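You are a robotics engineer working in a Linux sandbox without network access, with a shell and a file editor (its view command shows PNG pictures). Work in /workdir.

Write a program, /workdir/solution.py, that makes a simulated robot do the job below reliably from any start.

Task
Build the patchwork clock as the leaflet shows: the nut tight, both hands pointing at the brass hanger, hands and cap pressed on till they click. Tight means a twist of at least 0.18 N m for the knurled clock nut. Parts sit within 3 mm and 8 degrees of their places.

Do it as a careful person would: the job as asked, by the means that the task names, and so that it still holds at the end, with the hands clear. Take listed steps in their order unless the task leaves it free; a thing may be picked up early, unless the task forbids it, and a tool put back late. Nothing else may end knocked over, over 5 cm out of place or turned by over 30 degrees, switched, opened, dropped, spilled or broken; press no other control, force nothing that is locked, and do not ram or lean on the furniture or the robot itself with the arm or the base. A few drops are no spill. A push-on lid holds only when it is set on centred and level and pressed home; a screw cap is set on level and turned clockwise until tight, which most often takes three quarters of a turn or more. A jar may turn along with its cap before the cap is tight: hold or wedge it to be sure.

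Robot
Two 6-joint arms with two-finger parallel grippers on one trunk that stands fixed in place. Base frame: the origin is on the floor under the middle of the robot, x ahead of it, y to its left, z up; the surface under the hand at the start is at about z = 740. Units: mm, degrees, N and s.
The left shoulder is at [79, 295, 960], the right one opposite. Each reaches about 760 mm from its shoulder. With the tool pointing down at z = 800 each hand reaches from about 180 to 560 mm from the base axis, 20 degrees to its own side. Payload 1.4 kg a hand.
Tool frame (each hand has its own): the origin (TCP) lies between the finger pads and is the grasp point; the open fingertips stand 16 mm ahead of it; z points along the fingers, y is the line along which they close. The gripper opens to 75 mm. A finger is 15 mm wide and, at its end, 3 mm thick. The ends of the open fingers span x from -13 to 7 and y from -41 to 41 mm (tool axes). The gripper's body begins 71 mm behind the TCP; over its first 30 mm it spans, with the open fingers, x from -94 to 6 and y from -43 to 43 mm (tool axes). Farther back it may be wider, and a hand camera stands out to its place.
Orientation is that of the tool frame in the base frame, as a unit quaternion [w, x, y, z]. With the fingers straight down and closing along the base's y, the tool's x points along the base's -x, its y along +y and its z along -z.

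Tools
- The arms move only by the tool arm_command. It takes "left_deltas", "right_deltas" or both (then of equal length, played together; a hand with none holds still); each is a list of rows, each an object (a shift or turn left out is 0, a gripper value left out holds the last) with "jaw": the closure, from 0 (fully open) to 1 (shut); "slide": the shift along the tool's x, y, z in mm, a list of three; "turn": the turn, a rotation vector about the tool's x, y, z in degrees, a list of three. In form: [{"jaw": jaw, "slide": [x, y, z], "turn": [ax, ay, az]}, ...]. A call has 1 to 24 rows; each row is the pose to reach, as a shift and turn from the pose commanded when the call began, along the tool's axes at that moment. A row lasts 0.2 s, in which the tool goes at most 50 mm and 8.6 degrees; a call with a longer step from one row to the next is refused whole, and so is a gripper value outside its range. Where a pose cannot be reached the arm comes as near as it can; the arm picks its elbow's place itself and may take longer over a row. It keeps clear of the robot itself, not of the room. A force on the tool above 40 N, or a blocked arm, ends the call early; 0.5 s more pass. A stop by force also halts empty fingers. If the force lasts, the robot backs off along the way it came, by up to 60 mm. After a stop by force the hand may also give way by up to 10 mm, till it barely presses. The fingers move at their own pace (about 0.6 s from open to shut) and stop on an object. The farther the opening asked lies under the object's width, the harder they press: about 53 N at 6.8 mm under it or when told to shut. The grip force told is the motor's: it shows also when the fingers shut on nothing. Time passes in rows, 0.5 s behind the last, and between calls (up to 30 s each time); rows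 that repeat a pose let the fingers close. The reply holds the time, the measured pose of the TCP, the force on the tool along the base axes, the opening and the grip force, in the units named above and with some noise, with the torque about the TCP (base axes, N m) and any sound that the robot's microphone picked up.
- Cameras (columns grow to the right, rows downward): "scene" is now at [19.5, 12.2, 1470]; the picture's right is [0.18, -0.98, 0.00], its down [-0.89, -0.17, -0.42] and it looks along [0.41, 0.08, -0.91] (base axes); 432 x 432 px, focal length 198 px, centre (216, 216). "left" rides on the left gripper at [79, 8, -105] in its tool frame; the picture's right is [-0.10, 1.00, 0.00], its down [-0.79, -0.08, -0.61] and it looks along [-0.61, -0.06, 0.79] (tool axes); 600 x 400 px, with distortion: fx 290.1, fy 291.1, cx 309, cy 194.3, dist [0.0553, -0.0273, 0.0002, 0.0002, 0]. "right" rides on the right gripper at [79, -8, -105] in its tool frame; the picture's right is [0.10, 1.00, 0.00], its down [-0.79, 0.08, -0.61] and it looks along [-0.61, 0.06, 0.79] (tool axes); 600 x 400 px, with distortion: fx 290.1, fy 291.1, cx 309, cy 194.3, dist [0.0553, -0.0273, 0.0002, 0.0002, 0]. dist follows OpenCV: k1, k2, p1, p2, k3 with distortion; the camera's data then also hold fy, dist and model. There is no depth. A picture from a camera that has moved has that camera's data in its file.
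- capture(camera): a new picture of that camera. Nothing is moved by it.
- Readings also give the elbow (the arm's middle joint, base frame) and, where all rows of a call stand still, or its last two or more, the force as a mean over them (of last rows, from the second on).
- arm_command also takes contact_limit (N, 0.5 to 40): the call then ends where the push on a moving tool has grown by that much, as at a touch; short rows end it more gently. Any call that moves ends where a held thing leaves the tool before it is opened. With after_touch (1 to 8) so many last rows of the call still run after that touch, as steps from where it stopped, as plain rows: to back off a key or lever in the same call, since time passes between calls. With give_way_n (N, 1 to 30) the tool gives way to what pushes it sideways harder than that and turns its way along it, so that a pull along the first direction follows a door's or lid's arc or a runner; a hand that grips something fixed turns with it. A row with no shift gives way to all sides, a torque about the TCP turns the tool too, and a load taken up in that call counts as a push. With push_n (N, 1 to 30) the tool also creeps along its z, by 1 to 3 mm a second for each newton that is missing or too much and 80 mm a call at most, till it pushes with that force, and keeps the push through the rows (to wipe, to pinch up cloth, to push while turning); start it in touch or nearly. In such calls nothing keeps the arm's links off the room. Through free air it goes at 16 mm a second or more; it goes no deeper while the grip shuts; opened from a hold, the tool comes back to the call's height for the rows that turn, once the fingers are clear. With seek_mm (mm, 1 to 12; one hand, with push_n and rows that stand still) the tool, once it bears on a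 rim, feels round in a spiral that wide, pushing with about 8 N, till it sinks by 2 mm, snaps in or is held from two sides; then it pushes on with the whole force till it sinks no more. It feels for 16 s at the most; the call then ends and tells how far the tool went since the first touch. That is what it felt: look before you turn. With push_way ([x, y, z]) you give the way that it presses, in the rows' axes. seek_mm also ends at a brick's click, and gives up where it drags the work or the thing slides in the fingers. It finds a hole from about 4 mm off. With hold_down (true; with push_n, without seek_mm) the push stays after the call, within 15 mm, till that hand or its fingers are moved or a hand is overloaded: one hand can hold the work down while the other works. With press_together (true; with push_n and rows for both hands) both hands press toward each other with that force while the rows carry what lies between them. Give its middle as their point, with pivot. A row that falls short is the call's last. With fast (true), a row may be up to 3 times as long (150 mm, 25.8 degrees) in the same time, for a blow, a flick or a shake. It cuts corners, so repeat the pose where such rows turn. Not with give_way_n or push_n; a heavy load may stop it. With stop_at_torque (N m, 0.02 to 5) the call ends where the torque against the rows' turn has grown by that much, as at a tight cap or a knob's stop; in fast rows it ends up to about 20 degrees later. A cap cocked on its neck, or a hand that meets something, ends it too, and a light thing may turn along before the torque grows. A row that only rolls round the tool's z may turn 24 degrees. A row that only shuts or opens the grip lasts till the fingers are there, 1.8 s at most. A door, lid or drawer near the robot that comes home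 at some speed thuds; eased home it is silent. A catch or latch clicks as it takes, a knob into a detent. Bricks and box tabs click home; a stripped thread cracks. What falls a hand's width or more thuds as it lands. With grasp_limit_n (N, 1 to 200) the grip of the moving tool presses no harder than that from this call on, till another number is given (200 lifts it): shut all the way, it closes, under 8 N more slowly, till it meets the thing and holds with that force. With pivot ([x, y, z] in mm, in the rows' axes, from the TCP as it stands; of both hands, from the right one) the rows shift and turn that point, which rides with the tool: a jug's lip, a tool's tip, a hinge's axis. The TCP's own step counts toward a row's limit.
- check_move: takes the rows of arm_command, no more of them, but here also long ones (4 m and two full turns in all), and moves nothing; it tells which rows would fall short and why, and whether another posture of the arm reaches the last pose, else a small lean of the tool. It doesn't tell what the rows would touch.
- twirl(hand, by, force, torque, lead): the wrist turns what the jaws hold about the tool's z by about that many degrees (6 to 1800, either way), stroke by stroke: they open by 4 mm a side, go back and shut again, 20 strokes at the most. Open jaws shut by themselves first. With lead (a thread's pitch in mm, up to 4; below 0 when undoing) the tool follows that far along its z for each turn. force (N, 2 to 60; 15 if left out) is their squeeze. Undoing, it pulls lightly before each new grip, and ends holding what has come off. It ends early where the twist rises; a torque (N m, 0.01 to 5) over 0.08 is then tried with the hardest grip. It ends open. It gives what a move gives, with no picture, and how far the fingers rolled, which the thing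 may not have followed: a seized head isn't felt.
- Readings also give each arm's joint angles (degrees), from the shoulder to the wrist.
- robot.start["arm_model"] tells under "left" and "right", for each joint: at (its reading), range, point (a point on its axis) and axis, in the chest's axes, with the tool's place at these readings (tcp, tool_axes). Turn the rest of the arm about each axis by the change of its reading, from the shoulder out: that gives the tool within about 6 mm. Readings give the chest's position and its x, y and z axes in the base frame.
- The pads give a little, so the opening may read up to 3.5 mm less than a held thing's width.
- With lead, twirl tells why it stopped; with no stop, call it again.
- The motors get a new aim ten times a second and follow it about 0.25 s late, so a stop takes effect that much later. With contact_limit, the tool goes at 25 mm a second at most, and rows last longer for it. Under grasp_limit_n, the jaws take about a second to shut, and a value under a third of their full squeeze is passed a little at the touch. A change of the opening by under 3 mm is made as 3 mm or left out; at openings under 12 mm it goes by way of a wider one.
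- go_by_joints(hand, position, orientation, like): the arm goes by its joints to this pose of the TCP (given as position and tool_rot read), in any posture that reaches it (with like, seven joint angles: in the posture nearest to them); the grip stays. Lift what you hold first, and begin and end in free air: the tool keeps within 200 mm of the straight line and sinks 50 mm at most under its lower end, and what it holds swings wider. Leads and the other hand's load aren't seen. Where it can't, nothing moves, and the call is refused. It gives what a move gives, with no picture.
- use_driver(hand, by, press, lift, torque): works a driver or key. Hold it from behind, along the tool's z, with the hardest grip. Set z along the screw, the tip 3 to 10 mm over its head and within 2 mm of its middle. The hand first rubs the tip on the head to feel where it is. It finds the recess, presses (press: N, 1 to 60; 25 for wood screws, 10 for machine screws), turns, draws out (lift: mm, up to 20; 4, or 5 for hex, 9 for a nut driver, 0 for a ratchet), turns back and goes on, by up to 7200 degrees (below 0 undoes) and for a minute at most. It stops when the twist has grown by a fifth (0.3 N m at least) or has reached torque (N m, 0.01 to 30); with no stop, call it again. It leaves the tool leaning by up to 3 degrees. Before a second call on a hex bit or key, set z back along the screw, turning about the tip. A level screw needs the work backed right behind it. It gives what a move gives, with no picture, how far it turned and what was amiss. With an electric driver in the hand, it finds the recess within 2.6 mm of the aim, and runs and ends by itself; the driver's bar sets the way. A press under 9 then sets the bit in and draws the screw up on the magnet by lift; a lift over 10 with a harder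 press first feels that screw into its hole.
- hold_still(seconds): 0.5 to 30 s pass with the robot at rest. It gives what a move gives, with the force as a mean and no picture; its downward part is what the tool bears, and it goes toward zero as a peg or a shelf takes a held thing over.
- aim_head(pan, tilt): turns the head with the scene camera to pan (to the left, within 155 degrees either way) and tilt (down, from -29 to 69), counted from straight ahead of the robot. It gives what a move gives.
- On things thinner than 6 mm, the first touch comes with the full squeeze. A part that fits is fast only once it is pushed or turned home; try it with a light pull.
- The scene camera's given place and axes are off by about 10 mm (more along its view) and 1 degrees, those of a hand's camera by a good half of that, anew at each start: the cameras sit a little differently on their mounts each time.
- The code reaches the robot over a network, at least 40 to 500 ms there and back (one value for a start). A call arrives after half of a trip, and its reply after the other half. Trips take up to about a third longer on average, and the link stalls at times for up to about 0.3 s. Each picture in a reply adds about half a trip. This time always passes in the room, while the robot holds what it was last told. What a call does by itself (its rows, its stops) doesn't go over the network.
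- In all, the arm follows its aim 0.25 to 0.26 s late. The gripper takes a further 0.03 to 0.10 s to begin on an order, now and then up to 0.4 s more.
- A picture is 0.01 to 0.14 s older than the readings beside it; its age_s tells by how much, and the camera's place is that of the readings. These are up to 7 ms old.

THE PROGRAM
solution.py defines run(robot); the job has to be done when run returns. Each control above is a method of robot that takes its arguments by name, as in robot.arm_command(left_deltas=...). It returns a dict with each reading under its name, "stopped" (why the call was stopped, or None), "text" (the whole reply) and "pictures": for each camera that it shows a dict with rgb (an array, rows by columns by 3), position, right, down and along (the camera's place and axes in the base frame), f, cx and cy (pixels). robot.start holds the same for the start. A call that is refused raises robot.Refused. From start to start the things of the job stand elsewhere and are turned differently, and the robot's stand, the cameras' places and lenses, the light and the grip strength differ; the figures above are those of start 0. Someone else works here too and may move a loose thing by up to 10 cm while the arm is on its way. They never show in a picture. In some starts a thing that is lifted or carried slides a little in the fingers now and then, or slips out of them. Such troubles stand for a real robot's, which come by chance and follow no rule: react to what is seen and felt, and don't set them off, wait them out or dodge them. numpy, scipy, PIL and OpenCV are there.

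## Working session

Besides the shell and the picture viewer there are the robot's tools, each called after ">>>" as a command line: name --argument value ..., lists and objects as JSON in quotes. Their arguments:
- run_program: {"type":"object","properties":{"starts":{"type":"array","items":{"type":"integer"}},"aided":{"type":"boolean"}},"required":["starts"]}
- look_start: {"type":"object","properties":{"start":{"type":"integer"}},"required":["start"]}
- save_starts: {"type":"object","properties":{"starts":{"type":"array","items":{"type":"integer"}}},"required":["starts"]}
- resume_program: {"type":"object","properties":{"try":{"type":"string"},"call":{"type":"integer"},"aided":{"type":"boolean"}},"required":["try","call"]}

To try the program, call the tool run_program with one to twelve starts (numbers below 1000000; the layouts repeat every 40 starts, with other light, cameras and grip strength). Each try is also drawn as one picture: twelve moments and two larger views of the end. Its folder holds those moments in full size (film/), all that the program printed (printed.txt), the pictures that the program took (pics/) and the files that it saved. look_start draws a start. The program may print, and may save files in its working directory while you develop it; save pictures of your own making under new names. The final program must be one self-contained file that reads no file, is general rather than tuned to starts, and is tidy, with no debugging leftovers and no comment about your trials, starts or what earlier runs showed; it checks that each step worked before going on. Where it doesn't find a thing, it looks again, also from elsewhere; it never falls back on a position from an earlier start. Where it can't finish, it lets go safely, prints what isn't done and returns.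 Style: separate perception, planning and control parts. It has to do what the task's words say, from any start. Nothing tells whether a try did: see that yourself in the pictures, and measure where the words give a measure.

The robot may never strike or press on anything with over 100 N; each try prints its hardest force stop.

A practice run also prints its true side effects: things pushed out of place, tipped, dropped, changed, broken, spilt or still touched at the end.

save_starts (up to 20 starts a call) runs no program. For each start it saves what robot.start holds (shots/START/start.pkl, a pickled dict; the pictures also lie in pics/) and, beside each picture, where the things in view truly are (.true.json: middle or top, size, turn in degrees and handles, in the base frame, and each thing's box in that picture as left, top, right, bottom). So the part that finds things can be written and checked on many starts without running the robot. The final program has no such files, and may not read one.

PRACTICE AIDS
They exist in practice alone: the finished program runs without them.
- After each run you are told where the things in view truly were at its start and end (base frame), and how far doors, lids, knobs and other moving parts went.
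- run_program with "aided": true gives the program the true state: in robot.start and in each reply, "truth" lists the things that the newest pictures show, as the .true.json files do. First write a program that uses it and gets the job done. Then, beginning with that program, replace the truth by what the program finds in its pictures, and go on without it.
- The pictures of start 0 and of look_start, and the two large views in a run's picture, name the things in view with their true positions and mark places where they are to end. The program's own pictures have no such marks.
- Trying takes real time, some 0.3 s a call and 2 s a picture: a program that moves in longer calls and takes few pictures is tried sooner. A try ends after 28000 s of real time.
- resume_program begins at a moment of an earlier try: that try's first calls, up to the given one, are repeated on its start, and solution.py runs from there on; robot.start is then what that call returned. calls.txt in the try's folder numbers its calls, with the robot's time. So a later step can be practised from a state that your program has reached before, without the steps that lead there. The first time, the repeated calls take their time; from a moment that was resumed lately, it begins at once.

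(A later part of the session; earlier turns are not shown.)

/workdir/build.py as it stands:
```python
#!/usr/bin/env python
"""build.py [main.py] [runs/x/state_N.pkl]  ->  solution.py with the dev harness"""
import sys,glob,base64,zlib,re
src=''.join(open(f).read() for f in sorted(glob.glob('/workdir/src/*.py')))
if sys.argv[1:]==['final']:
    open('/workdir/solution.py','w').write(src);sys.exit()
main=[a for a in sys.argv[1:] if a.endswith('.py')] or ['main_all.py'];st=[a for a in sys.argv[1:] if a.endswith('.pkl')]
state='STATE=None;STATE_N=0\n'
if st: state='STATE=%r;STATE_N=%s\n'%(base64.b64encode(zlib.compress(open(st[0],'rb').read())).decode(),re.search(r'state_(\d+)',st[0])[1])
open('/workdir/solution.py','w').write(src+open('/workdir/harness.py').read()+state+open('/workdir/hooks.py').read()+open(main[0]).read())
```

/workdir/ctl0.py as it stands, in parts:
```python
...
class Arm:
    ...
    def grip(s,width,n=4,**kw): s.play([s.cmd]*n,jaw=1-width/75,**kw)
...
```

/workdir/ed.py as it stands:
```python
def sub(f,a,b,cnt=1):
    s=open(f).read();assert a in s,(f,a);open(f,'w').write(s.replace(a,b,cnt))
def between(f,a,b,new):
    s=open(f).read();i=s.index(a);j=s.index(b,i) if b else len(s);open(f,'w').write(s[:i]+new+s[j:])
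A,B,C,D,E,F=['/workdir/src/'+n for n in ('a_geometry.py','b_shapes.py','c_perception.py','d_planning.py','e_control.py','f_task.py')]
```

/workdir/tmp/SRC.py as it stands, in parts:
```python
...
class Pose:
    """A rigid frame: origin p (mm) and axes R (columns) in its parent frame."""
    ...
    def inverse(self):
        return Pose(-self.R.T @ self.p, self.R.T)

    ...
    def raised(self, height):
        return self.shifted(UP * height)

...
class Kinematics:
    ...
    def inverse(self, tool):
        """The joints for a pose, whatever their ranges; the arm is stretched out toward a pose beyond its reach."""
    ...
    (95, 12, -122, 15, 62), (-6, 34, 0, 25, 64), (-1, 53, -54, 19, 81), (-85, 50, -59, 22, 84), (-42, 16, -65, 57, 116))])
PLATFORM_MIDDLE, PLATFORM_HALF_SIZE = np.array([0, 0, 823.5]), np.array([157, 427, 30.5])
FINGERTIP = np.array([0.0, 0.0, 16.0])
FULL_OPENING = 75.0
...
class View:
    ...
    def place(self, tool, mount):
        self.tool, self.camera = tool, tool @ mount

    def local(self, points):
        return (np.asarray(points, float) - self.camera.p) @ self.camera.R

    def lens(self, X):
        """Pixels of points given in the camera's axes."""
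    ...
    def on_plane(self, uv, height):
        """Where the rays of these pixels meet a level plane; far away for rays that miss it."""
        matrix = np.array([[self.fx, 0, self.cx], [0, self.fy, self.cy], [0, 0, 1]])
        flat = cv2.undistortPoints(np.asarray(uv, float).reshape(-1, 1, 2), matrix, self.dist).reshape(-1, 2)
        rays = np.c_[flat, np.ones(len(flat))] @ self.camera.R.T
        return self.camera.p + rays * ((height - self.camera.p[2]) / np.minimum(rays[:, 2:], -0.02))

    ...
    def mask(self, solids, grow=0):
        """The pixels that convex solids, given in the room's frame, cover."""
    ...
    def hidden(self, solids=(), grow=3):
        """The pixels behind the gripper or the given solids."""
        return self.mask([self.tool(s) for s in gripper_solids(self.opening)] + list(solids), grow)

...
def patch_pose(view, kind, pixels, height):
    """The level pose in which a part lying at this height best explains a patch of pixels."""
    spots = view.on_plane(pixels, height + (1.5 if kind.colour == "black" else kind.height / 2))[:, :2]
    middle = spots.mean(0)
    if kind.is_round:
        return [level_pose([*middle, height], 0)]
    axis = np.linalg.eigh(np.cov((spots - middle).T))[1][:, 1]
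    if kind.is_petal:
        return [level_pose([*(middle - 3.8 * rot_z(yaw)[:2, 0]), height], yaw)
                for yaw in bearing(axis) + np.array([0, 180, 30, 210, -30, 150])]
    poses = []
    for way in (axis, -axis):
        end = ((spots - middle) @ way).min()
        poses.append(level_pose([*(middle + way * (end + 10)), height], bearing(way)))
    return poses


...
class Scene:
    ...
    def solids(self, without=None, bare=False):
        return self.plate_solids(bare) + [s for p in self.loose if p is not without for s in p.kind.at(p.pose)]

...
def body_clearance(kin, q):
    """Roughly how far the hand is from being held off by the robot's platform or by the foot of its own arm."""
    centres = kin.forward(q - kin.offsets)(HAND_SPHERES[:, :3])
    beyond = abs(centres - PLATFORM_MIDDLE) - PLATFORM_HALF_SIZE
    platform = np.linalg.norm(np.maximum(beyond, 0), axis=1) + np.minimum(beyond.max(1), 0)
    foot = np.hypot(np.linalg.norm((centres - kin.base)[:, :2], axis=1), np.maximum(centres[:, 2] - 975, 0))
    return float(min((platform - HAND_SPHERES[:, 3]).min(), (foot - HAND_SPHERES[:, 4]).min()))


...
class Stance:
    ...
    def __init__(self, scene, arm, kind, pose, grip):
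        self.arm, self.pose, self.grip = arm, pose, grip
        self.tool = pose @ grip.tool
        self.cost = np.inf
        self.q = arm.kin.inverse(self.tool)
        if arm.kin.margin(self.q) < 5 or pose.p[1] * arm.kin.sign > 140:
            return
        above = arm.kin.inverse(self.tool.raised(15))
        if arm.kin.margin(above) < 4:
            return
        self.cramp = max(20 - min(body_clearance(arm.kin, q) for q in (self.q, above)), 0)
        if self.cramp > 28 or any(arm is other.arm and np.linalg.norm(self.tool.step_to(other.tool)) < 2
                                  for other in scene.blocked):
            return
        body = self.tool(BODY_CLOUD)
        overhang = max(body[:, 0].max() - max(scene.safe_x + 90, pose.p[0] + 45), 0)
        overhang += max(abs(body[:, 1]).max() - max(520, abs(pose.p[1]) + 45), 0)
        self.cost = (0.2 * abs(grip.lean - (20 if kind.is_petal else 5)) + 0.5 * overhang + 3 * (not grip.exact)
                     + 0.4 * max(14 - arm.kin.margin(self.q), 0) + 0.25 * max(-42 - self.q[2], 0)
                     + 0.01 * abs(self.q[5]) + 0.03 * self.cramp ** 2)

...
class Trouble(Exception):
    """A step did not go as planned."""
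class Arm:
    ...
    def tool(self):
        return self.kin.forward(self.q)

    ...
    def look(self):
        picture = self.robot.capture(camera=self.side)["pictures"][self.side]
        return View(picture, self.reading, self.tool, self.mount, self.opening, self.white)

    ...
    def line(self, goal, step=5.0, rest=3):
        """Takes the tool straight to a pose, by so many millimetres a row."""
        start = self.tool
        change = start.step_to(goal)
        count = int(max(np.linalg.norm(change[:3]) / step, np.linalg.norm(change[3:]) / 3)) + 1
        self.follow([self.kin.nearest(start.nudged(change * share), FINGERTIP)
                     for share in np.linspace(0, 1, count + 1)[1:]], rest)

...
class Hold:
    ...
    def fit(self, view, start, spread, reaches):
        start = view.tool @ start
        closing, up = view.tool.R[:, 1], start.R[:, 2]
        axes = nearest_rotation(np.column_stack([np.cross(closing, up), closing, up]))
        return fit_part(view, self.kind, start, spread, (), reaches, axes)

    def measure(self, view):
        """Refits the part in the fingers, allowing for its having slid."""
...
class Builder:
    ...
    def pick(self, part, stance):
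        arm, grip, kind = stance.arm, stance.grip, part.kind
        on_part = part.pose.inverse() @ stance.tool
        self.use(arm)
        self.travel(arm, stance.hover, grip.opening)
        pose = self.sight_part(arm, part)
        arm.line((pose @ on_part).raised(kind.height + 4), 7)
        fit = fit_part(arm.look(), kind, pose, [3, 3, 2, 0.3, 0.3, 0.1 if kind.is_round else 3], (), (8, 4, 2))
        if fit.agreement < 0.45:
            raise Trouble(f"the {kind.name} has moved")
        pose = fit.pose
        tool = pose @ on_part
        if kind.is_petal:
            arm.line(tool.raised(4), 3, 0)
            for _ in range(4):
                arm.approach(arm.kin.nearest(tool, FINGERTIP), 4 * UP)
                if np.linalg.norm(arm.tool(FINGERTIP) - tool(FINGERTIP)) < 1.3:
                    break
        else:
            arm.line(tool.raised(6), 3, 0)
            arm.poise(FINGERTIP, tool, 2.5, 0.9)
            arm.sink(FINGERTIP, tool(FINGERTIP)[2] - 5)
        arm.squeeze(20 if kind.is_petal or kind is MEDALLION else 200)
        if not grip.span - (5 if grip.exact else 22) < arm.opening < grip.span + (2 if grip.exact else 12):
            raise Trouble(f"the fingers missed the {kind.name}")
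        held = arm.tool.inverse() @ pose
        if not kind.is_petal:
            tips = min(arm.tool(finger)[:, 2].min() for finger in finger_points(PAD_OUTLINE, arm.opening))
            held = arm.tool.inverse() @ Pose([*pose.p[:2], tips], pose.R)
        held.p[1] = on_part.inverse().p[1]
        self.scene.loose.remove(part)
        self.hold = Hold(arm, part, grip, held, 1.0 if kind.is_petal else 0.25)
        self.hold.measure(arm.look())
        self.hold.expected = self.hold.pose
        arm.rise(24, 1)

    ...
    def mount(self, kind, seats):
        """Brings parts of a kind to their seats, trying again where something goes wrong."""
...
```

```bash
cd /workdir && python - <<'EOF'
from ed import *
sub(B,"PLATFORM_MIDDLE, PLATFORM_HALF_SIZE = np.array([0, 0, 823.5]), np.array([157, 427, 30.5])\n","KEEP_OUT_MIDDLE, KEEP_OUT_HALF_SIZE = np.array([0, 0, 823.5]), np.array([157, 427, 30.5])\nPLATFORM_CORNER = np.array([168.0, 420.0, 793.5])          # of the black platform on which the arms stand\n")
sub(D,"abs(centres - PLATFORM_MIDDLE) - PLATFORM_HALF_SIZE","abs(centres - KEEP_OUT_MIDDLE) - KEEP_OUT_HALF_SIZE")
sub(C,"        self.tool, self.camera = tool, tool @ mount\n",'''        self.tool, self.camera = tool, tool @ mount
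        columns, rows = (np.arange(1.5, size, 4) for size in self.size)
        spots = self.on_plane(np.stack(np.meshgrid(columns, rows), -1), PLATFORM_CORNER[2])
        platform = (spots[:, 0] < PLATFORM_CORNER[0] + 3) & (abs(spots[:, 1]) < PLATFORM_CORNER[1])
        self.platform = cv2.resize(platform.reshape(len(rows), -1).astype(np.uint8), self.raw.shape[1::-1]) > 0
''')
sub(C,'''"""The pixels behind the gripper or the given solids."""
        return self.mask(''','''"""The pixels behind the robot's platform, the gripper or the given solids."""
        return self.platform | self.mask(''')
sub(D,"        self.cost = (0.2 * abs(","        sight = self.tool(arm.mount.p) - pose.p\n        screened = max(PLATFORM_CORNER[0] + 20 - (pose.p + sight * (PLATFORM_CORNER[2] - pose.p[2]) / sight[2])[0], 0)\n        self.cost = (0.3 * screened + 0.2 * abs(")
sub(F,'''        if fit.agreement < 0.45:
            raise Trouble(f"the {kind.name} has moved")
        pose = fit.pose
''','''        if fit.visible > 0.5:
            if fit.agreement < 0.45:
                raise Trouble(f"the {kind.name} has moved")
            pose = fit.pose
''')
sub(F,"        if kind.is_petal:\n            arm.line(tool.raised(4)","        if kind.is_petal:\n            arm.line(tool.raised(4)")
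sub(F,"held = arm.tool.inverse() @ Pose([*pose.p[:2], tips], pose.R)","held = arm.tool.inverse() @ Pose([*pose.p[:2], tips - grip.tips], pose.R)")
sub(F,'''        self.hold.measure(arm.look())
        self.hold.expected = self.hold.pose
''','''        if fit.visible > 0.8:
            self.hold.measure(arm.look())
            self.hold.expected = self.hold.pose
''')
EOF
./build.py runs/014_start7/state_102.pkl
```

```text
(no output)
```

>>> resume_program --try "runs/014_start7" --call 102 --aided true

```text
start 7: the program ran to its end; ended at 631 s after 237 calls; force stops 0; side effects: dp petal is still touched; picture: runs/017_start7/film.png
truly, at the start (base frame, mm): clock back plate middle [395.0, 75.0, 777.0], turned -90.0 degrees; red fabric petal middle [364.0, 242.0, 746.0], turned 121.0 degrees; yellow fabric petal middle [265.0, 241.0, 746.0], turned 11.0 degrees; green fabric petal middle [308.0, -185.0, 746.0], turned -2.0 degrees; blue fabric petal middle [214.0, 539.0, 746.0], turned -158.0 degrees; purple fabric petal middle [196.0, 109.0, 746.0], turned 51.0 degrees; pink fabric petal middle [557.0, -175.0, 746.0], turned 39.0 degrees; red fabric petal middle [211.0, 321.0, 746.0], turned -95.0 degrees; yellow fabric petal middle [456.0, -434.0, 746.0], turned -57.0 degrees; green fabric petal middle [435.0, 480.0, 746.0], turned 29.0 degrees; blue fabric petal middle [291.0, -73.0, 746.0], turned -45.0 degrees; purple fabric petal middle [575.0, -289.0, 746.0], turned 53.0 degrees; pink fabric petal middle [255.0, 430.0, 746.0], turned -141.0 degrees; centre medallion middle [413.0, 385.0, 744.0], turned -135.0 degrees; knurled clock nut middle [319.0, 345.0, 744.0], turned -4.0 degrees; short hour hand middle [230.0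, -236.0, 743.0], turned -57.0 degrees
truly, at the end (base frame, mm): clock back plate middle [394.0, 76.0, 777.0], turned -89.0 degrees; red fabric petal middle [326.0, 75.0, 770.0], turned 91.0 degrees; yellow fabric petal middle [265.0, 241.0, 746.0], turned 11.0 degrees; green fabric petal middle [308.0, -185.0, 746.0], turned -2.0 degrees; blue fabric petal middle [214.0, 539.0, 746.0], turned -158.0 degrees; purple fabric petal middle [196.0, 109.0, 746.0], turned 51.0 degrees; pink fabric petal middle [557.0, -175.0, 746.0], turned 39.0 degrees; red fabric petal middle [435.0, 77.0, 777.0], turned -89.0 degrees; yellow fabric petal middle [456.0, -434.0, 746.0], turned -57.0 degrees; blue fabric petal middle [291.0, -73.0, 746.0], turned -45.0 degrees; purple fabric petal middle [575.0, -289.0, 746.0], turned 53.0 degrees; knurled clock nut middle [319.0, 345.0, 744.0], turned -4.0 degrees; short hour hand middle [230.0, -236.0, 743.0], turned -57.0 degrees; long minute hand middle [311.0, -327.0, 743.0], turned 115.0 degrees; clock shaft cap middle [348.0, -253.0, 745.0], turned 38.0 degrees; clock leaflet middle [697.0, 212.0, 873.0], turned -90.0 degrees
AL_SEATS[hour::6])
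                                       ~~~~~~~~~~^^^^^^^^^^^^^^^^^^^^^^^^^^^^
  File "solution.py", line 1564, in mount
    self.fit_petal(plan.seat, plan.end)
    ~~~~~~~~~~~~~~^^^^^^^^^^^^^^^^^^^^^
  File "solution.py", line 1637, in w
    try: r = f(*a, **k)
             ~^^^^^^^^^
  File "solution.py", line 1519, in fit_petal
    self.enter(mouth, slot, 0.45, scene.plate.R @ aside)
    ~~~~~~~~~~^^^^^^^^^^^^^^^^^^^^^^^^^^^^^^^^^^^^^^^^^^
  File "solution.py", line 1637, in w
    try: r = f(*a, **k)
             ~^^^^^^^^^
  File "solution.py", line 1506, in enter
    raise Trouble(f"the {hold.kind.name} does not go in")
<run_path>.Trouble: the red petal does not go in

calls 339 clock 630.4 cpu 7
```

```bash
cd /workdir; ./lg 017 "PLAN|on seat|sink|SEATED|TROUBLE|TEXT|can_reach|squeeze" | head -120
```

```text
[102 0s] PLAN (red petal, left, lean, -15, exact, False, cramp 0, from, [213.06, 328.85, 740. ], to, [370., 260., 740.], RELAY, q, [ 0., 26., 46., 31., 5., 19.], [ 9., 40
[113 251s] squeeze 35.7
[120 265s] sink left 3.85 [128.27 18.41 -24.72] rv[ 0.51 -0.35 -10.25]
[124 272s] PLAN (red petal, left, lean, 20, exact, True, cramp 0, from, [366.09, 259.13, 740. ], to, [439.35, 78.07, 763.5 ], seat, q, [-7., 21., 47., 2., -1., 2.], [-28.
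[135 294s] squeeze 58.1
[141 305s] on seat [-0.31 -1.07 30.48] rv[ 0.08 0.08 -0.14] TRUE [-0.5 -1. 30. ] 0 tilt 1
[143 308s] on seat [ 0.28 -1.29 16.82] rv[ 0.04 -0.25 -0.38] TRUE [ 0.5 -1. 16. ] 0 tilt 1
[148 316s] on seat [-0.04 -1.27 5.26] rv[-0.14 -0.17 -0.35] TRUE [-0.5 -1. 5. ] 0 tilt 1
[157 332s] on seat [-0.49 -0.06 5.44] rv[-0. 0.26 -0.32] TRUE [-0.5 1. 5. ] 1 tilt 1
[158 334s] sink left 4.09 [-0.3 0.15 5.11] rv[ 0.01 0.26 -0.36]
[159 334s] on seat [-0.26 0.09 5.43] rv[ 0.01 0.2 -0.24] TRUE [-0.5 1. 5. ] 1 tilt 1
[161 336s] on seat [-0.28 0.22 5.53] rv[-0. 0.23 -0.08] TRUE [-0.5 1. 5. ] 1 tilt 1
[162 338s] sink left 4.25 [-0.36 0.22 5.27] rv[-0.03 0.28 -0.1 ]
[163 338s] on seat [-0.23 0.18 5.5 ] rv[-0.08 0.23 -0.11] TRUE [-0.5 1. 6. ] 1 tilt 1
[172 354s] on seat [-0.06 1.59 6.32] rv[0.16 0.12 0.37] TRUE [-0.5 3. 6. ] 1 tilt 1
[181 369s] on seat [ 1.56 -0.25 8.18] rv[-0.21 -0.31 -0.07] TRUE [1.5 1. 8. ] 1 tilt 1
[187 379s] on seat [ 1.56 -0.16 9.35] rv[ 0.08 -0.41 0.21] TRUE [1.5 1. 9. ] 1 tilt 1
[196 395s] on seat [ 0.5 -1.77 9.96] rv[-0.41 -0.24 -0.31] TRUE [ 0.5 -1. 10. ] 1 tilt 1
[197 397s] sink left 8.88 [ 2.78 -3.69 9.79] rv[-0.67 -0.79 -0.3 ]
[198 397s] on seat [ 3.13 -3.17 10.36] rv[-0.48 -0.81 -0.3 ] TRUE [ 2.5 -2. 10. ] 1 tilt 1
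[207 413s] on seat [ 0.49 -1.61 9.24] rv[-0.13 -0.33 -0.03] TRUE [ 0.5 -1. 9. ] 1 tilt 1
[216 428s] on seat [0.43 0.55 8.1 ] rv[-0.35 -0.01 -0.12] TRUE [0.5 1. 8. ] 1 tilt 1
[225 444s] on seat [0.29 2.42 7.03] rv[0.35 0.03 0.27] TRUE [0.5 3. 7. ] 1 tilt 2
[230 452s] on seat [ 1.14 -0.02 6.94] rv[-0.32 -0.24 -0.08] TRUE [0.5 1. 7. ] 1 tilt 1
[231 454s] sink left 3.82 [ 0.77 -0.09 4.81] rv[-0.24 -0.09 -0.11]
[232 454s] on seat [0.67 0.06 5.34] rv[-0.17 -0.07 -0.13] TRUE [0.5 1. 5. ] 1 tilt 1
[241 470s] on seat [-0.71 -0.47 4.86] rv[-0.06 0.01 -0.08] TRUE [-0.5 1. 5. ] 1 tilt 1
[245 476s] on seat [-1.26 0. 5.49] rv[ 0.14 -0.01 0.18] TRUE [-1.5 1. 5. ] 1 tilt 1
[246 478s] sink left 4.31 [-1.48 -0.13 5.31] rv[0.17 0. 0.15]
[247 478s] on seat [-1.3 -0.08 5.47] rv[ 0.08 -0.03 0.2 ] TRUE [-1.5 1. 6. ] 1 tilt 1
[256 494s] on seat [ 1.5 -1.37 9.59] rv[-0.13 -0.32 -0.25] TRUE [1.5 0. 9. ] 1 tilt 1
[264 507s] on seat [ 3.03 -2.12 10.24] rv[-0.31 -0.55 -0.02] TRUE [ 2.5 -1. 10. ] 1 tilt 1
[269 516s] on seat [ 2.37 -0.9 10.11] rv[ 0.1 -0.39 -0.04] TRUE [ 2.5 0. 10. ] 1 tilt 1
[276 527s] on seat [ 1.31 -1.46 6.66] rv[-0.23 -0.16 0.19] TRUE [1.5 0. 7. ] 1 tilt 1
[277 529s] sink left 4.66 [ 1.71 -1.68 5.64] rv[-0.24 -0.22 0.19]
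[278 529s] on seat [ 1.73 -1.63 6.1 ] rv[-0.25 -0.33 0.33] TRUE [ 1.5 -1. 6. ] 1 tilt 1
[287 545s] on seat [-0.62 -0.22 3.9 ] rv[ 0.13 0.18 -0.69] TRUE [-1.5 0.4 4. ] 0 tilt 1
[296 561s] on seat [-1.71 2.95 6.16] rv[-0.05 0.33 0.05] TRUE [-1.4 3.4 6. ] 1 tilt 1
[305 576s] on seat [2.67 2.39 8.8 ] rv[-0.16 -0.67 0.12] TRUE [2.6 3.3 9. ] 1 tilt 1
[312 588s] on seat [ 2.34 0.96 10.36] rv[-0.39 -0.55 0.18] TRUE [ 2.5 1.3 10. ] 1 tilt 1
[313 591s] sink left 9.15 [ 3.67 0.11 10.09] rv[-0.63 -0.79 -0. ]
[314 591s] on seat [ 3.56 -0.01 10.69] rv[-0.39 -0.82 -0.17] TRUE [ 3.5 0.3 10. ] 0 tilt 1
[323 606s] on seat [ 1.17 -1.91 10.28] rv[-0.28 -0.58 0.12] TRUE [ 1.5 -1.7 10. ] 1 tilt 1
[324 608s] sink left 4.84 [ 1.89 -2.99 5.78] rv[-0.49 -0.57 0.1 ]
[325 608s] on seat [ 1.91 -3.36 6.07] rv[-0.4 -0.54 0.09] TRUE [ 2.5 -2.7 6. ] 1 tilt 1
[334 624s] on seat [ 0.27 -1.04 6.67] rv[ 0.19 -0.21 -0.31] TRUE [ 0.5 -0.7 7. ] 0 tilt 1
[337 628s] on seat [ 2.14 -0.01 6.76] rv[-0.35 -0.08 -0.22] TRUE [2.5 1.3 7. ] 0 tilt 1
[338 630s] sink left 5.44 [ 2.34 -0.4 6.42] rv[-0.46 -0.1 -0.35]
[339 630s] on seat [ 2.47 -0.6 6.79] rv[-0.44 -0.26 -0.17] TRUE [2.5 0.3 7. ] 0 tilt 1
[339 630s] TROUBLE in enter the red petal does not go in
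```

```bash
cd /workdir && ls && wc -l src/*.py && cat src/a_geometry.py src/b_shapes.py
```

```text
an1.py
an2.py
an3.py
an4.py
an5.py
an6.py
base0.py
base1.py
build.py
cal0.py
ctl0.py
dev.py
ed.py
fing0.py
fing1.py
fitplate.py
harness.py
hooks.py
kin0.py
lg
main1.py
main2.py
main_all.py
mont.py
pics
probe.py
reach.py
runs
sf.py
shapefit.py
shots
show.py
solution.py
src
start0
t1.py
t10.py
t11.py
t12.py
t13.py
t14.py
t2.py
t3.py
t4.py
t5.py
t6.py
t7.py
t8.py
t9.py
tmp
util.py
vis0.py
  194 src/a_geometry.py
  105 src/b_shapes.py
  452 src/c_perception.py
  312 src/d_planning.py
  200 src/e_control.py
  313 src/f_task.py
 1576 total
import itertools

import cv2
import numpy as np
from scipy.optimize import least_squares

# ======================================================================== geometry

UP = np.array([0.0, 0.0, 1.0])
TOOL_DOWN = np.diag([-1.0, 1.0, -1.0])


def rot_x(deg):
    c, s = np.cos(np.radians(deg)), np.sin(np.radians(deg))
    return np.array([[1, 0, 0], [0, c, -s], [0, s, c]])


def rot_y(deg):
    c, s = np.cos(np.radians(deg)), np.sin(np.radians(deg))
    return np.array([[c, 0, s], [0, 1, 0], [-s, 0, c]])


def rot_z(deg):
    c, s = np.cos(np.radians(deg)), np.sin(np.radians(deg))
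    return np.array([[c, -s, 0], [s, c, 0], [0, 0, 1]])


def from_rotvec(deg):
    return cv2.Rodrigues(np.radians(np.asarray(deg, float)))[0]


def to_rotvec(R):
    axis = np.array([R[2, 1] - R[1, 2], R[0, 2] - R[2, 0], R[1, 0] - R[0, 1]]) / 2
    sine, cosine = np.linalg.norm(axis), (np.trace(R) - 1) / 2
    if sine < 1e-4 and cosine < 0:
        return np.degrees(cv2.Rodrigues(R)[0].ravel())
    return axis * np.degrees(np.arctan2(sine, cosine)) / max(sine, 1e-12)


def from_quaternion(quat):
    w, *v = np.asarray(quat, float) / np.linalg.norm(quat)
    K = np.array([[0, -v[2], v[1]], [v[2], 0, -v[0]], [-v[1], v[0], 0]])
    return np.eye(3) + 2 * w * K + 2 * K @ K


def to_quaternion(R):
    turn = np.radians(to_rotvec(R))
    angle = np.linalg.norm(turn)
    return [float(np.cos(angle / 2)), *map(float, turn * np.sin(angle / 2) / max(angle, 1e-12))]


def nearest_rotation(M):
    u, _, v = np.linalg.svd(M)
    return u @ v


def wrap(deg):
    return (deg + 180.0) % 360.0 - 180.0


def bearing(v):
    return float(np.degrees(np.arctan2(v[1], v[0])))


def flat_distance(a, b):
    return float(np.hypot(a[0] - b[0], a[1] - b[1]))


class Pose:
    """A rigid frame: origin p (mm) and axes R (columns) in its parent frame."""

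    def __init__(self, p=(0, 0, 0), R=None):
        self.p = np.array(p, float)
        self.R = np.eye(3) if R is None else R

    def __matmul__(self, other):
        return Pose(self.p + self.R @ other.p, self.R @ other.R)

    def __call__(self, points):
        return np.asarray(points, float) @ self.R.T + self.p

    def inverse(self):
        return Pose(-self.R.T @ self.p, self.R.T)

    def shifted(self, offset):
        return Pose(self.p + offset, self.R)

    def raised(self, height):
        return self.shifted(UP * height)

    def nudged(self, step):
        """Shifted by step[:3] and turned about its own origin by step[3:], in the parent's axes."""
        return Pose(self.p + step[:3], from_rotvec(step[3:]) @ self.R)

    def step_to(self, other):
        return np.r_[other.p - self.p, to_rotvec(other.R @ self.R.T)]

    @property
    def yaw(self):
        return bearing(self.R[:, 0])

    @property
    def tilt(self):
        return float(np.degrees(np.arccos(np.clip(self.R[2, 2], -1, 1))))


def level_pose(p, yaw):
    return Pose(p, rot_z(yaw))


class Kinematics:
    """Closed-form kinematics of one arm. Joints: base, shoulder, elbow, wrist pitch, wrist yaw, roll."""

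    SHOULDER_OUT = 20.0
    UPPER_ARM = 264.0
    FOREARM = np.array([245.0, 0.0, 60.0])
    WRIST = 74.0
    HAND = np.array([166.3, 0.0, -44.0])
    FLANGE_TO_TOOL = np.array([[0.0, 0, 1], [0, 1, 0], [-1, 0, 0]])

    def __init__(self, side):
        self.sign = 1 if side == "right" else -1
        self.base = np.array([60.0, -300.0 * self.sign, 960.0])
        self.low = np.array([-148.0, -88, -68, -88, -88, -118])
        self.high = np.array([148.0, 118, 85, 88, 88, 118])
        self.offsets = np.zeros(6)      # true joint angles less the readings

    def joints_from_reading(self, angles):
        s = self.sign
        return np.array([s * angles[0], angles[1], angles[3] - 90, angles[4], s * (90 - angles[5]), s * angles[6]])

    def reading_from_joints(self, q):
        s = self.sign
        return [float(v) for v in (s * q[0], q[1], 0, q[2] + 90, q[3], 90 - s * q[4], s * q[5])]

    def chain(self, q):
        """The tool's pose, and a point and the direction of each joint's axis."""
        R1 = rot_z(q[0])
        R2 = R1 @ rot_y(q[1])
        R3 = R2 @ rot_y(q[2])
        R4 = R3 @ rot_y(q[3])
        R5 = R4 @ rot_z(q[4])
        R6 = R5 @ rot_x(q[5])
        shoulder = self.base + R1[:, 0] * self.SHOULDER_OUT
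        elbow = shoulder + R2[:, 2] * self.UPPER_ARM
        pitch = elbow + R3 @ self.FOREARM
        wrist = pitch + R4[:, 0] * self.WRIST
        points = np.array([self.base, shoulder, elbow, pitch, wrist, wrist])
        axes = np.array([UP, R1[:, 1], R1[:, 1], R1[:, 1], R4[:, 2], R5[:, 0]])
        return Pose(wrist + R6 @ self.HAND, R6 @ self.FLANGE_TO_TOOL), points, axes

    def forward(self, q):
        return self.chain(q)[0]

    def jacobian(self, q, point=None):
        """Shift of a point on the tool (mm) and turn of the tool (degrees) for each degree of each joint."""
        tool, points, axes = self.chain(q)
        point = tool.p if point is None else point
        return np.vstack([np.cross(axes, point - points).T * np.pi / 180, axes.T])

    def inverse(self, tool):
        """The joints for a pose, whatever their ranges; the arm is stretched out toward a pose beyond its reach."""
        flange = tool.R @ self.FLANGE_TO_TOOL.T
        wrist = tool.p - flange @ self.HAND - self.base
        q1 = bearing(wrist)
        M = rot_z(-q1) @ flange
        pitch = np.arctan2(-M[2, 0], M[0, 0])
        x = np.hypot(wrist[0], wrist[1]) - self.SHOULDER_OUT - self.WRIST * np.cos(pitch)
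        z = wrist[2] + self.WRIST * np.sin(pitch)
        a, b = self.UPPER_ARM, np.hypot(*self.FOREARM[::2])
        span = min(max(np.hypot(x, z), 40), a + b - 0.1)
        q2 = np.arctan2(x, z) - np.arccos((a * a + span * span - b * b) / (2 * a * span))
        q3 = np.pi - np.arccos((a * a + b * b - span * span) / (2 * a * b)) - np.arctan2(*self.FOREARM[::2])
        q5, q6 = np.arcsin(min(max(M[1, 0], -1), 1)), np.arctan2(-M[1, 2], M[1, 1])
        return np.r_[q1, np.degrees([q2, q3, pitch - q2 - q3, q5, q6])]

    def margin(self, q):
        """Degrees left to the nearest end of a joint's range."""
        return float(min((q - self.offsets - self.low).min(), (self.high + self.offsets - q).min()))

    def nearest(self, tool, point):
        """Joints for a pose; where it is out of reach, the tool leans so that the point on it keeps its place."""
        q, low, high = self.inverse(tool), self.low + self.offsets + 3, self.high + self.offsets - 3
        if self.margin(q) >= 3:
            return q
        q, weight = np.clip(q, low, high), np.array([1, 1, 1, 0.15, 0.15, 0.15])
        for _ in range(15):
            now = self.forward(q)
            error = np.r_[tool(point) - now(point), to_rotvec(tool.R @ now.R.T)] * weight
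            J = self.jacobian(q, now(point)) * weight[:, None]
            pull = J.T @ error
            J[:, ((q <= low) & (pull < 0)) | ((q >= high) & (pull > 0))] = 0
            q = np.clip(q + np.clip(np.linalg.solve(J.T @ J + 0.01 * np.eye(6), J.T @ error), -8, 8), low, high)
        return q


# ======================================================================== the kit and the gripper


def prism(outline, bottom, top):
    outline = np.asarray(outline, float)
    return np.vstack([np.c_[outline, np.full(len(outline), float(z))] for z in (bottom, top)])


def mirrored(half):
    return list(half) + [(x, -y) for x, y in reversed(half) if y]


def circle(radius, corners=24):
    a = np.arange(corners) * 2 * np.pi / corners
    return radius * np.c_[np.cos(a), np.sin(a)]


def cylinder(radius, bottom, top, corners=24):
    return prism(circle(radius, corners), bottom, top)


class Kind:
    """A sort of part, as convex solids. Its frame lies in its underside, x toward a wide end or a point."""

    def __init__(self, name, colour, solids, hole=0.0, count=1):
        self.name, self.colour, self.solids, self.hole, self.count = name, colour, solids, hole, count
        points = np.vstack(solids)
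        self.height = float(points[:, 2].max())
        self.radius = float(np.hypot(points[:, 0], points[:, 1]).max())
        self.is_petal, self.is_hand = name.endswith("petal"), name.endswith("hand")
        self.is_round = not (self.is_petal or self.is_hand)

    def at(self, pose):
        return [pose(solid) for solid in self.solids]


PETAL_OUTLINE = np.array(mirrored([(-29.45, 5.8), (18.7, 18.65), (23.4, 16.9), (27.2, 11.7), (29.45, 3.8)]))
PETAL_BODY = np.vstack([prism(PETAL_OUTLINE, 0, 10.5), prism(0.4 * PETAL_OUTLINE, 11.5, 12)])
PETAL_COLOURS = ("red", "yellow", "green", "blue", "purple", "pink")
PETALS = [Kind(colour + " petal", colour, [PETAL_BODY], count=2) for colour in PETAL_COLOURS]
HUB = cylinder(9.0, 0, 6.2)
MEDALLION = Kind("medallion", "cream", [cylinder(28.0, 0, 8, 36)], hole=5.3)
NUT = Kind("nut", "brass", [cylinder(12.6, 0, 8)], hole=5.2)
HOUR_HAND = Kind("hour hand", "black", [HUB, prism(mirrored([(7, 3.05), (35, 6), (50, 0)]), 0.6, 2)])
MINUTE_HAND = Kind("minute hand", "black", [HUB, prism(mirrored([(7, 3.0), (53.3, 4), (76, 0)]), 0.6, 2)])
CAP = Kind("cap", "orange", [np.vstack([cylinder(7.3, 0, 8), cylinder(3.6, 9.2, 9.5, 12)])])
KINDS = [*PETALS, MEDALLION, NUT, HOUR_HAND, MINUTE_HAND, CAP]

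# The plate's frame lies in its face, at the shaft, with x toward the hanger.
TABLE_HEIGHT = 740.0
FACE_HEIGHT = TABLE_HEIGHT + 23.5
PLATE_RADIUS = 94.0
PLATE_DISC = np.vstack([cylinder(PLATE_RADIUS, -6.8, -0.9, 96), cylinder(PLATE_RADIUS - 0.9, -7.7, 0, 96)])
HANGER = prism(mirrored([(90, 11), (113, 11), (118.5, 9.5), (122.5, 5.5), (124, 0)]), -5.5, -2.5)
RIB_HEIGHT = 6.0
RIBS = [prism(mirrored([(47.45, 2), (66.8, 2)]), 0, 5.4) @ rot_z(-30 * hour).T for hour in range(12)]
PETAL_SEATS = [level_pose(rot_z(-30 * hour)[:, 0] * 53.5, -30 * hour) for hour in range(12)]
SLEEVE = cylinder(4.9, 0, 26.5, 16)
SHAFT = [SLEEVE, cylinder(3.25, 26.5, 36, 12), cylinder(2.25, 36, 45, 8), cylinder(1.2, 45, 50.5, 8)]
SHAFT_HEIGHT = 50.5

# One finger in tool axes, y counted from its pad: the edges that the hand camera sees, and its bulk.
FINGER_EDGES = np.array([[5.64, 17.05, -34.5], [5.61, 12.05, -22.5], [5.45, 7.67, -11.6], [5.44, 2.73, 15.86],
                         [4.54, 0.34, 16.03], [-5.62, 0.28, 15.94], [-18.41, 0.25, 1.66], [-28.4, 0.92, -9.5],
                         [-49.51, 2.18, -34.5]])
FINGER_SOLIDS = [np.array([[5.5, 0, 16], [5.5, 2.8, 16], [-5.6, 0, 16], [-5.6, 2.8, 16],
                           [5.5, 0, -11.6], [5.5, 7.7, -11.6], [-30, 0, -11.6], [-30, 7.7, -11.6]]),
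                 np.array([[5.5, 0, -11.6], [5.5, 7.7, -11.6], [-30, 0, -11.6], [-30, 7.7, -11.6],
                           [6, 0, -72], [6, 34, -62], [6, 34, -72], [-82, 0, -72], [-82, 24, -72]])]
PAD_OUTLINE = np.array([[5.5, 0, -11.6], [5.5, 0, 16], [-5.6, 0, 16], [-30, 0, -11.6]])
PALM = prism(mirrored([(-94, 48), (10, 48)]), -100, -63)
CAMERA_BODY = np.array([[x, y, z] for y in (-30, 30) for x, z in ((62, -118), (96, -92), (110, -110), (76, -136))])
# What the robot keeps apart: points of the hand, each with its least distance to the platform and to the arm's foot.
HAND_SPHERES = np.array([[x, side * y, z, platform, foot] for side in (-1, 1) for x, y, z, platform, foot in (
    (95, 12, -122, 15, 62), (-6, 34, 0, 25, 64), (-1, 53, -54, 19, 81), (-85, 50, -59, 22, 84), (-42, 16, -65, 57, 116))])
KEEP_OUT_MIDDLE, KEEP_OUT_HALF_SIZE = np.array([0, 0, 823.5]), np.array([157, 427, 30.5])
PLATFORM_CORNER = np.array([168.0, 420.0, 793.5])          # of the black platform on which the arms stand
FINGERTIP = np.array([0.0, 0.0, 16.0])
FULL_OPENING = 75.0


def finger_points(points, opening):
    """The given points of a finger, for both fingers, in tool axes."""
    return [(points + [0, opening / 2, 0]) * [1, side, 1] for side in (-1, 1)]


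def gripper_solids(opening):
    return [PALM] + [solid for piece in FINGER_SOLIDS for solid in finger_points(piece, opening)]


def filled(solid, steps):
    """Points on the straight lines between all corners of a convex solid."""
    a, b = np.triu_indices(len(solid), 1)
    points = np.linspace(solid[a], solid[b], steps).reshape(-1, 3)
    return np.unique(np.round(points / 1.5), axis=0) * 1.5


FINGER_CLOUD = np.vstack([FINGER_SOLIDS[0], filled(FINGER_SOLIDS[0], 7), filled(FINGER_SOLIDS[1], 7)])
BODY_CLOUD = np.vstack([filled(PALM, 5), filled(CAMERA_BODY, 4)])


def gripper_cloud(opening):
    return np.vstack([BODY_CLOUD, *finger_points(FINGER_CLOUD, opening)])
```

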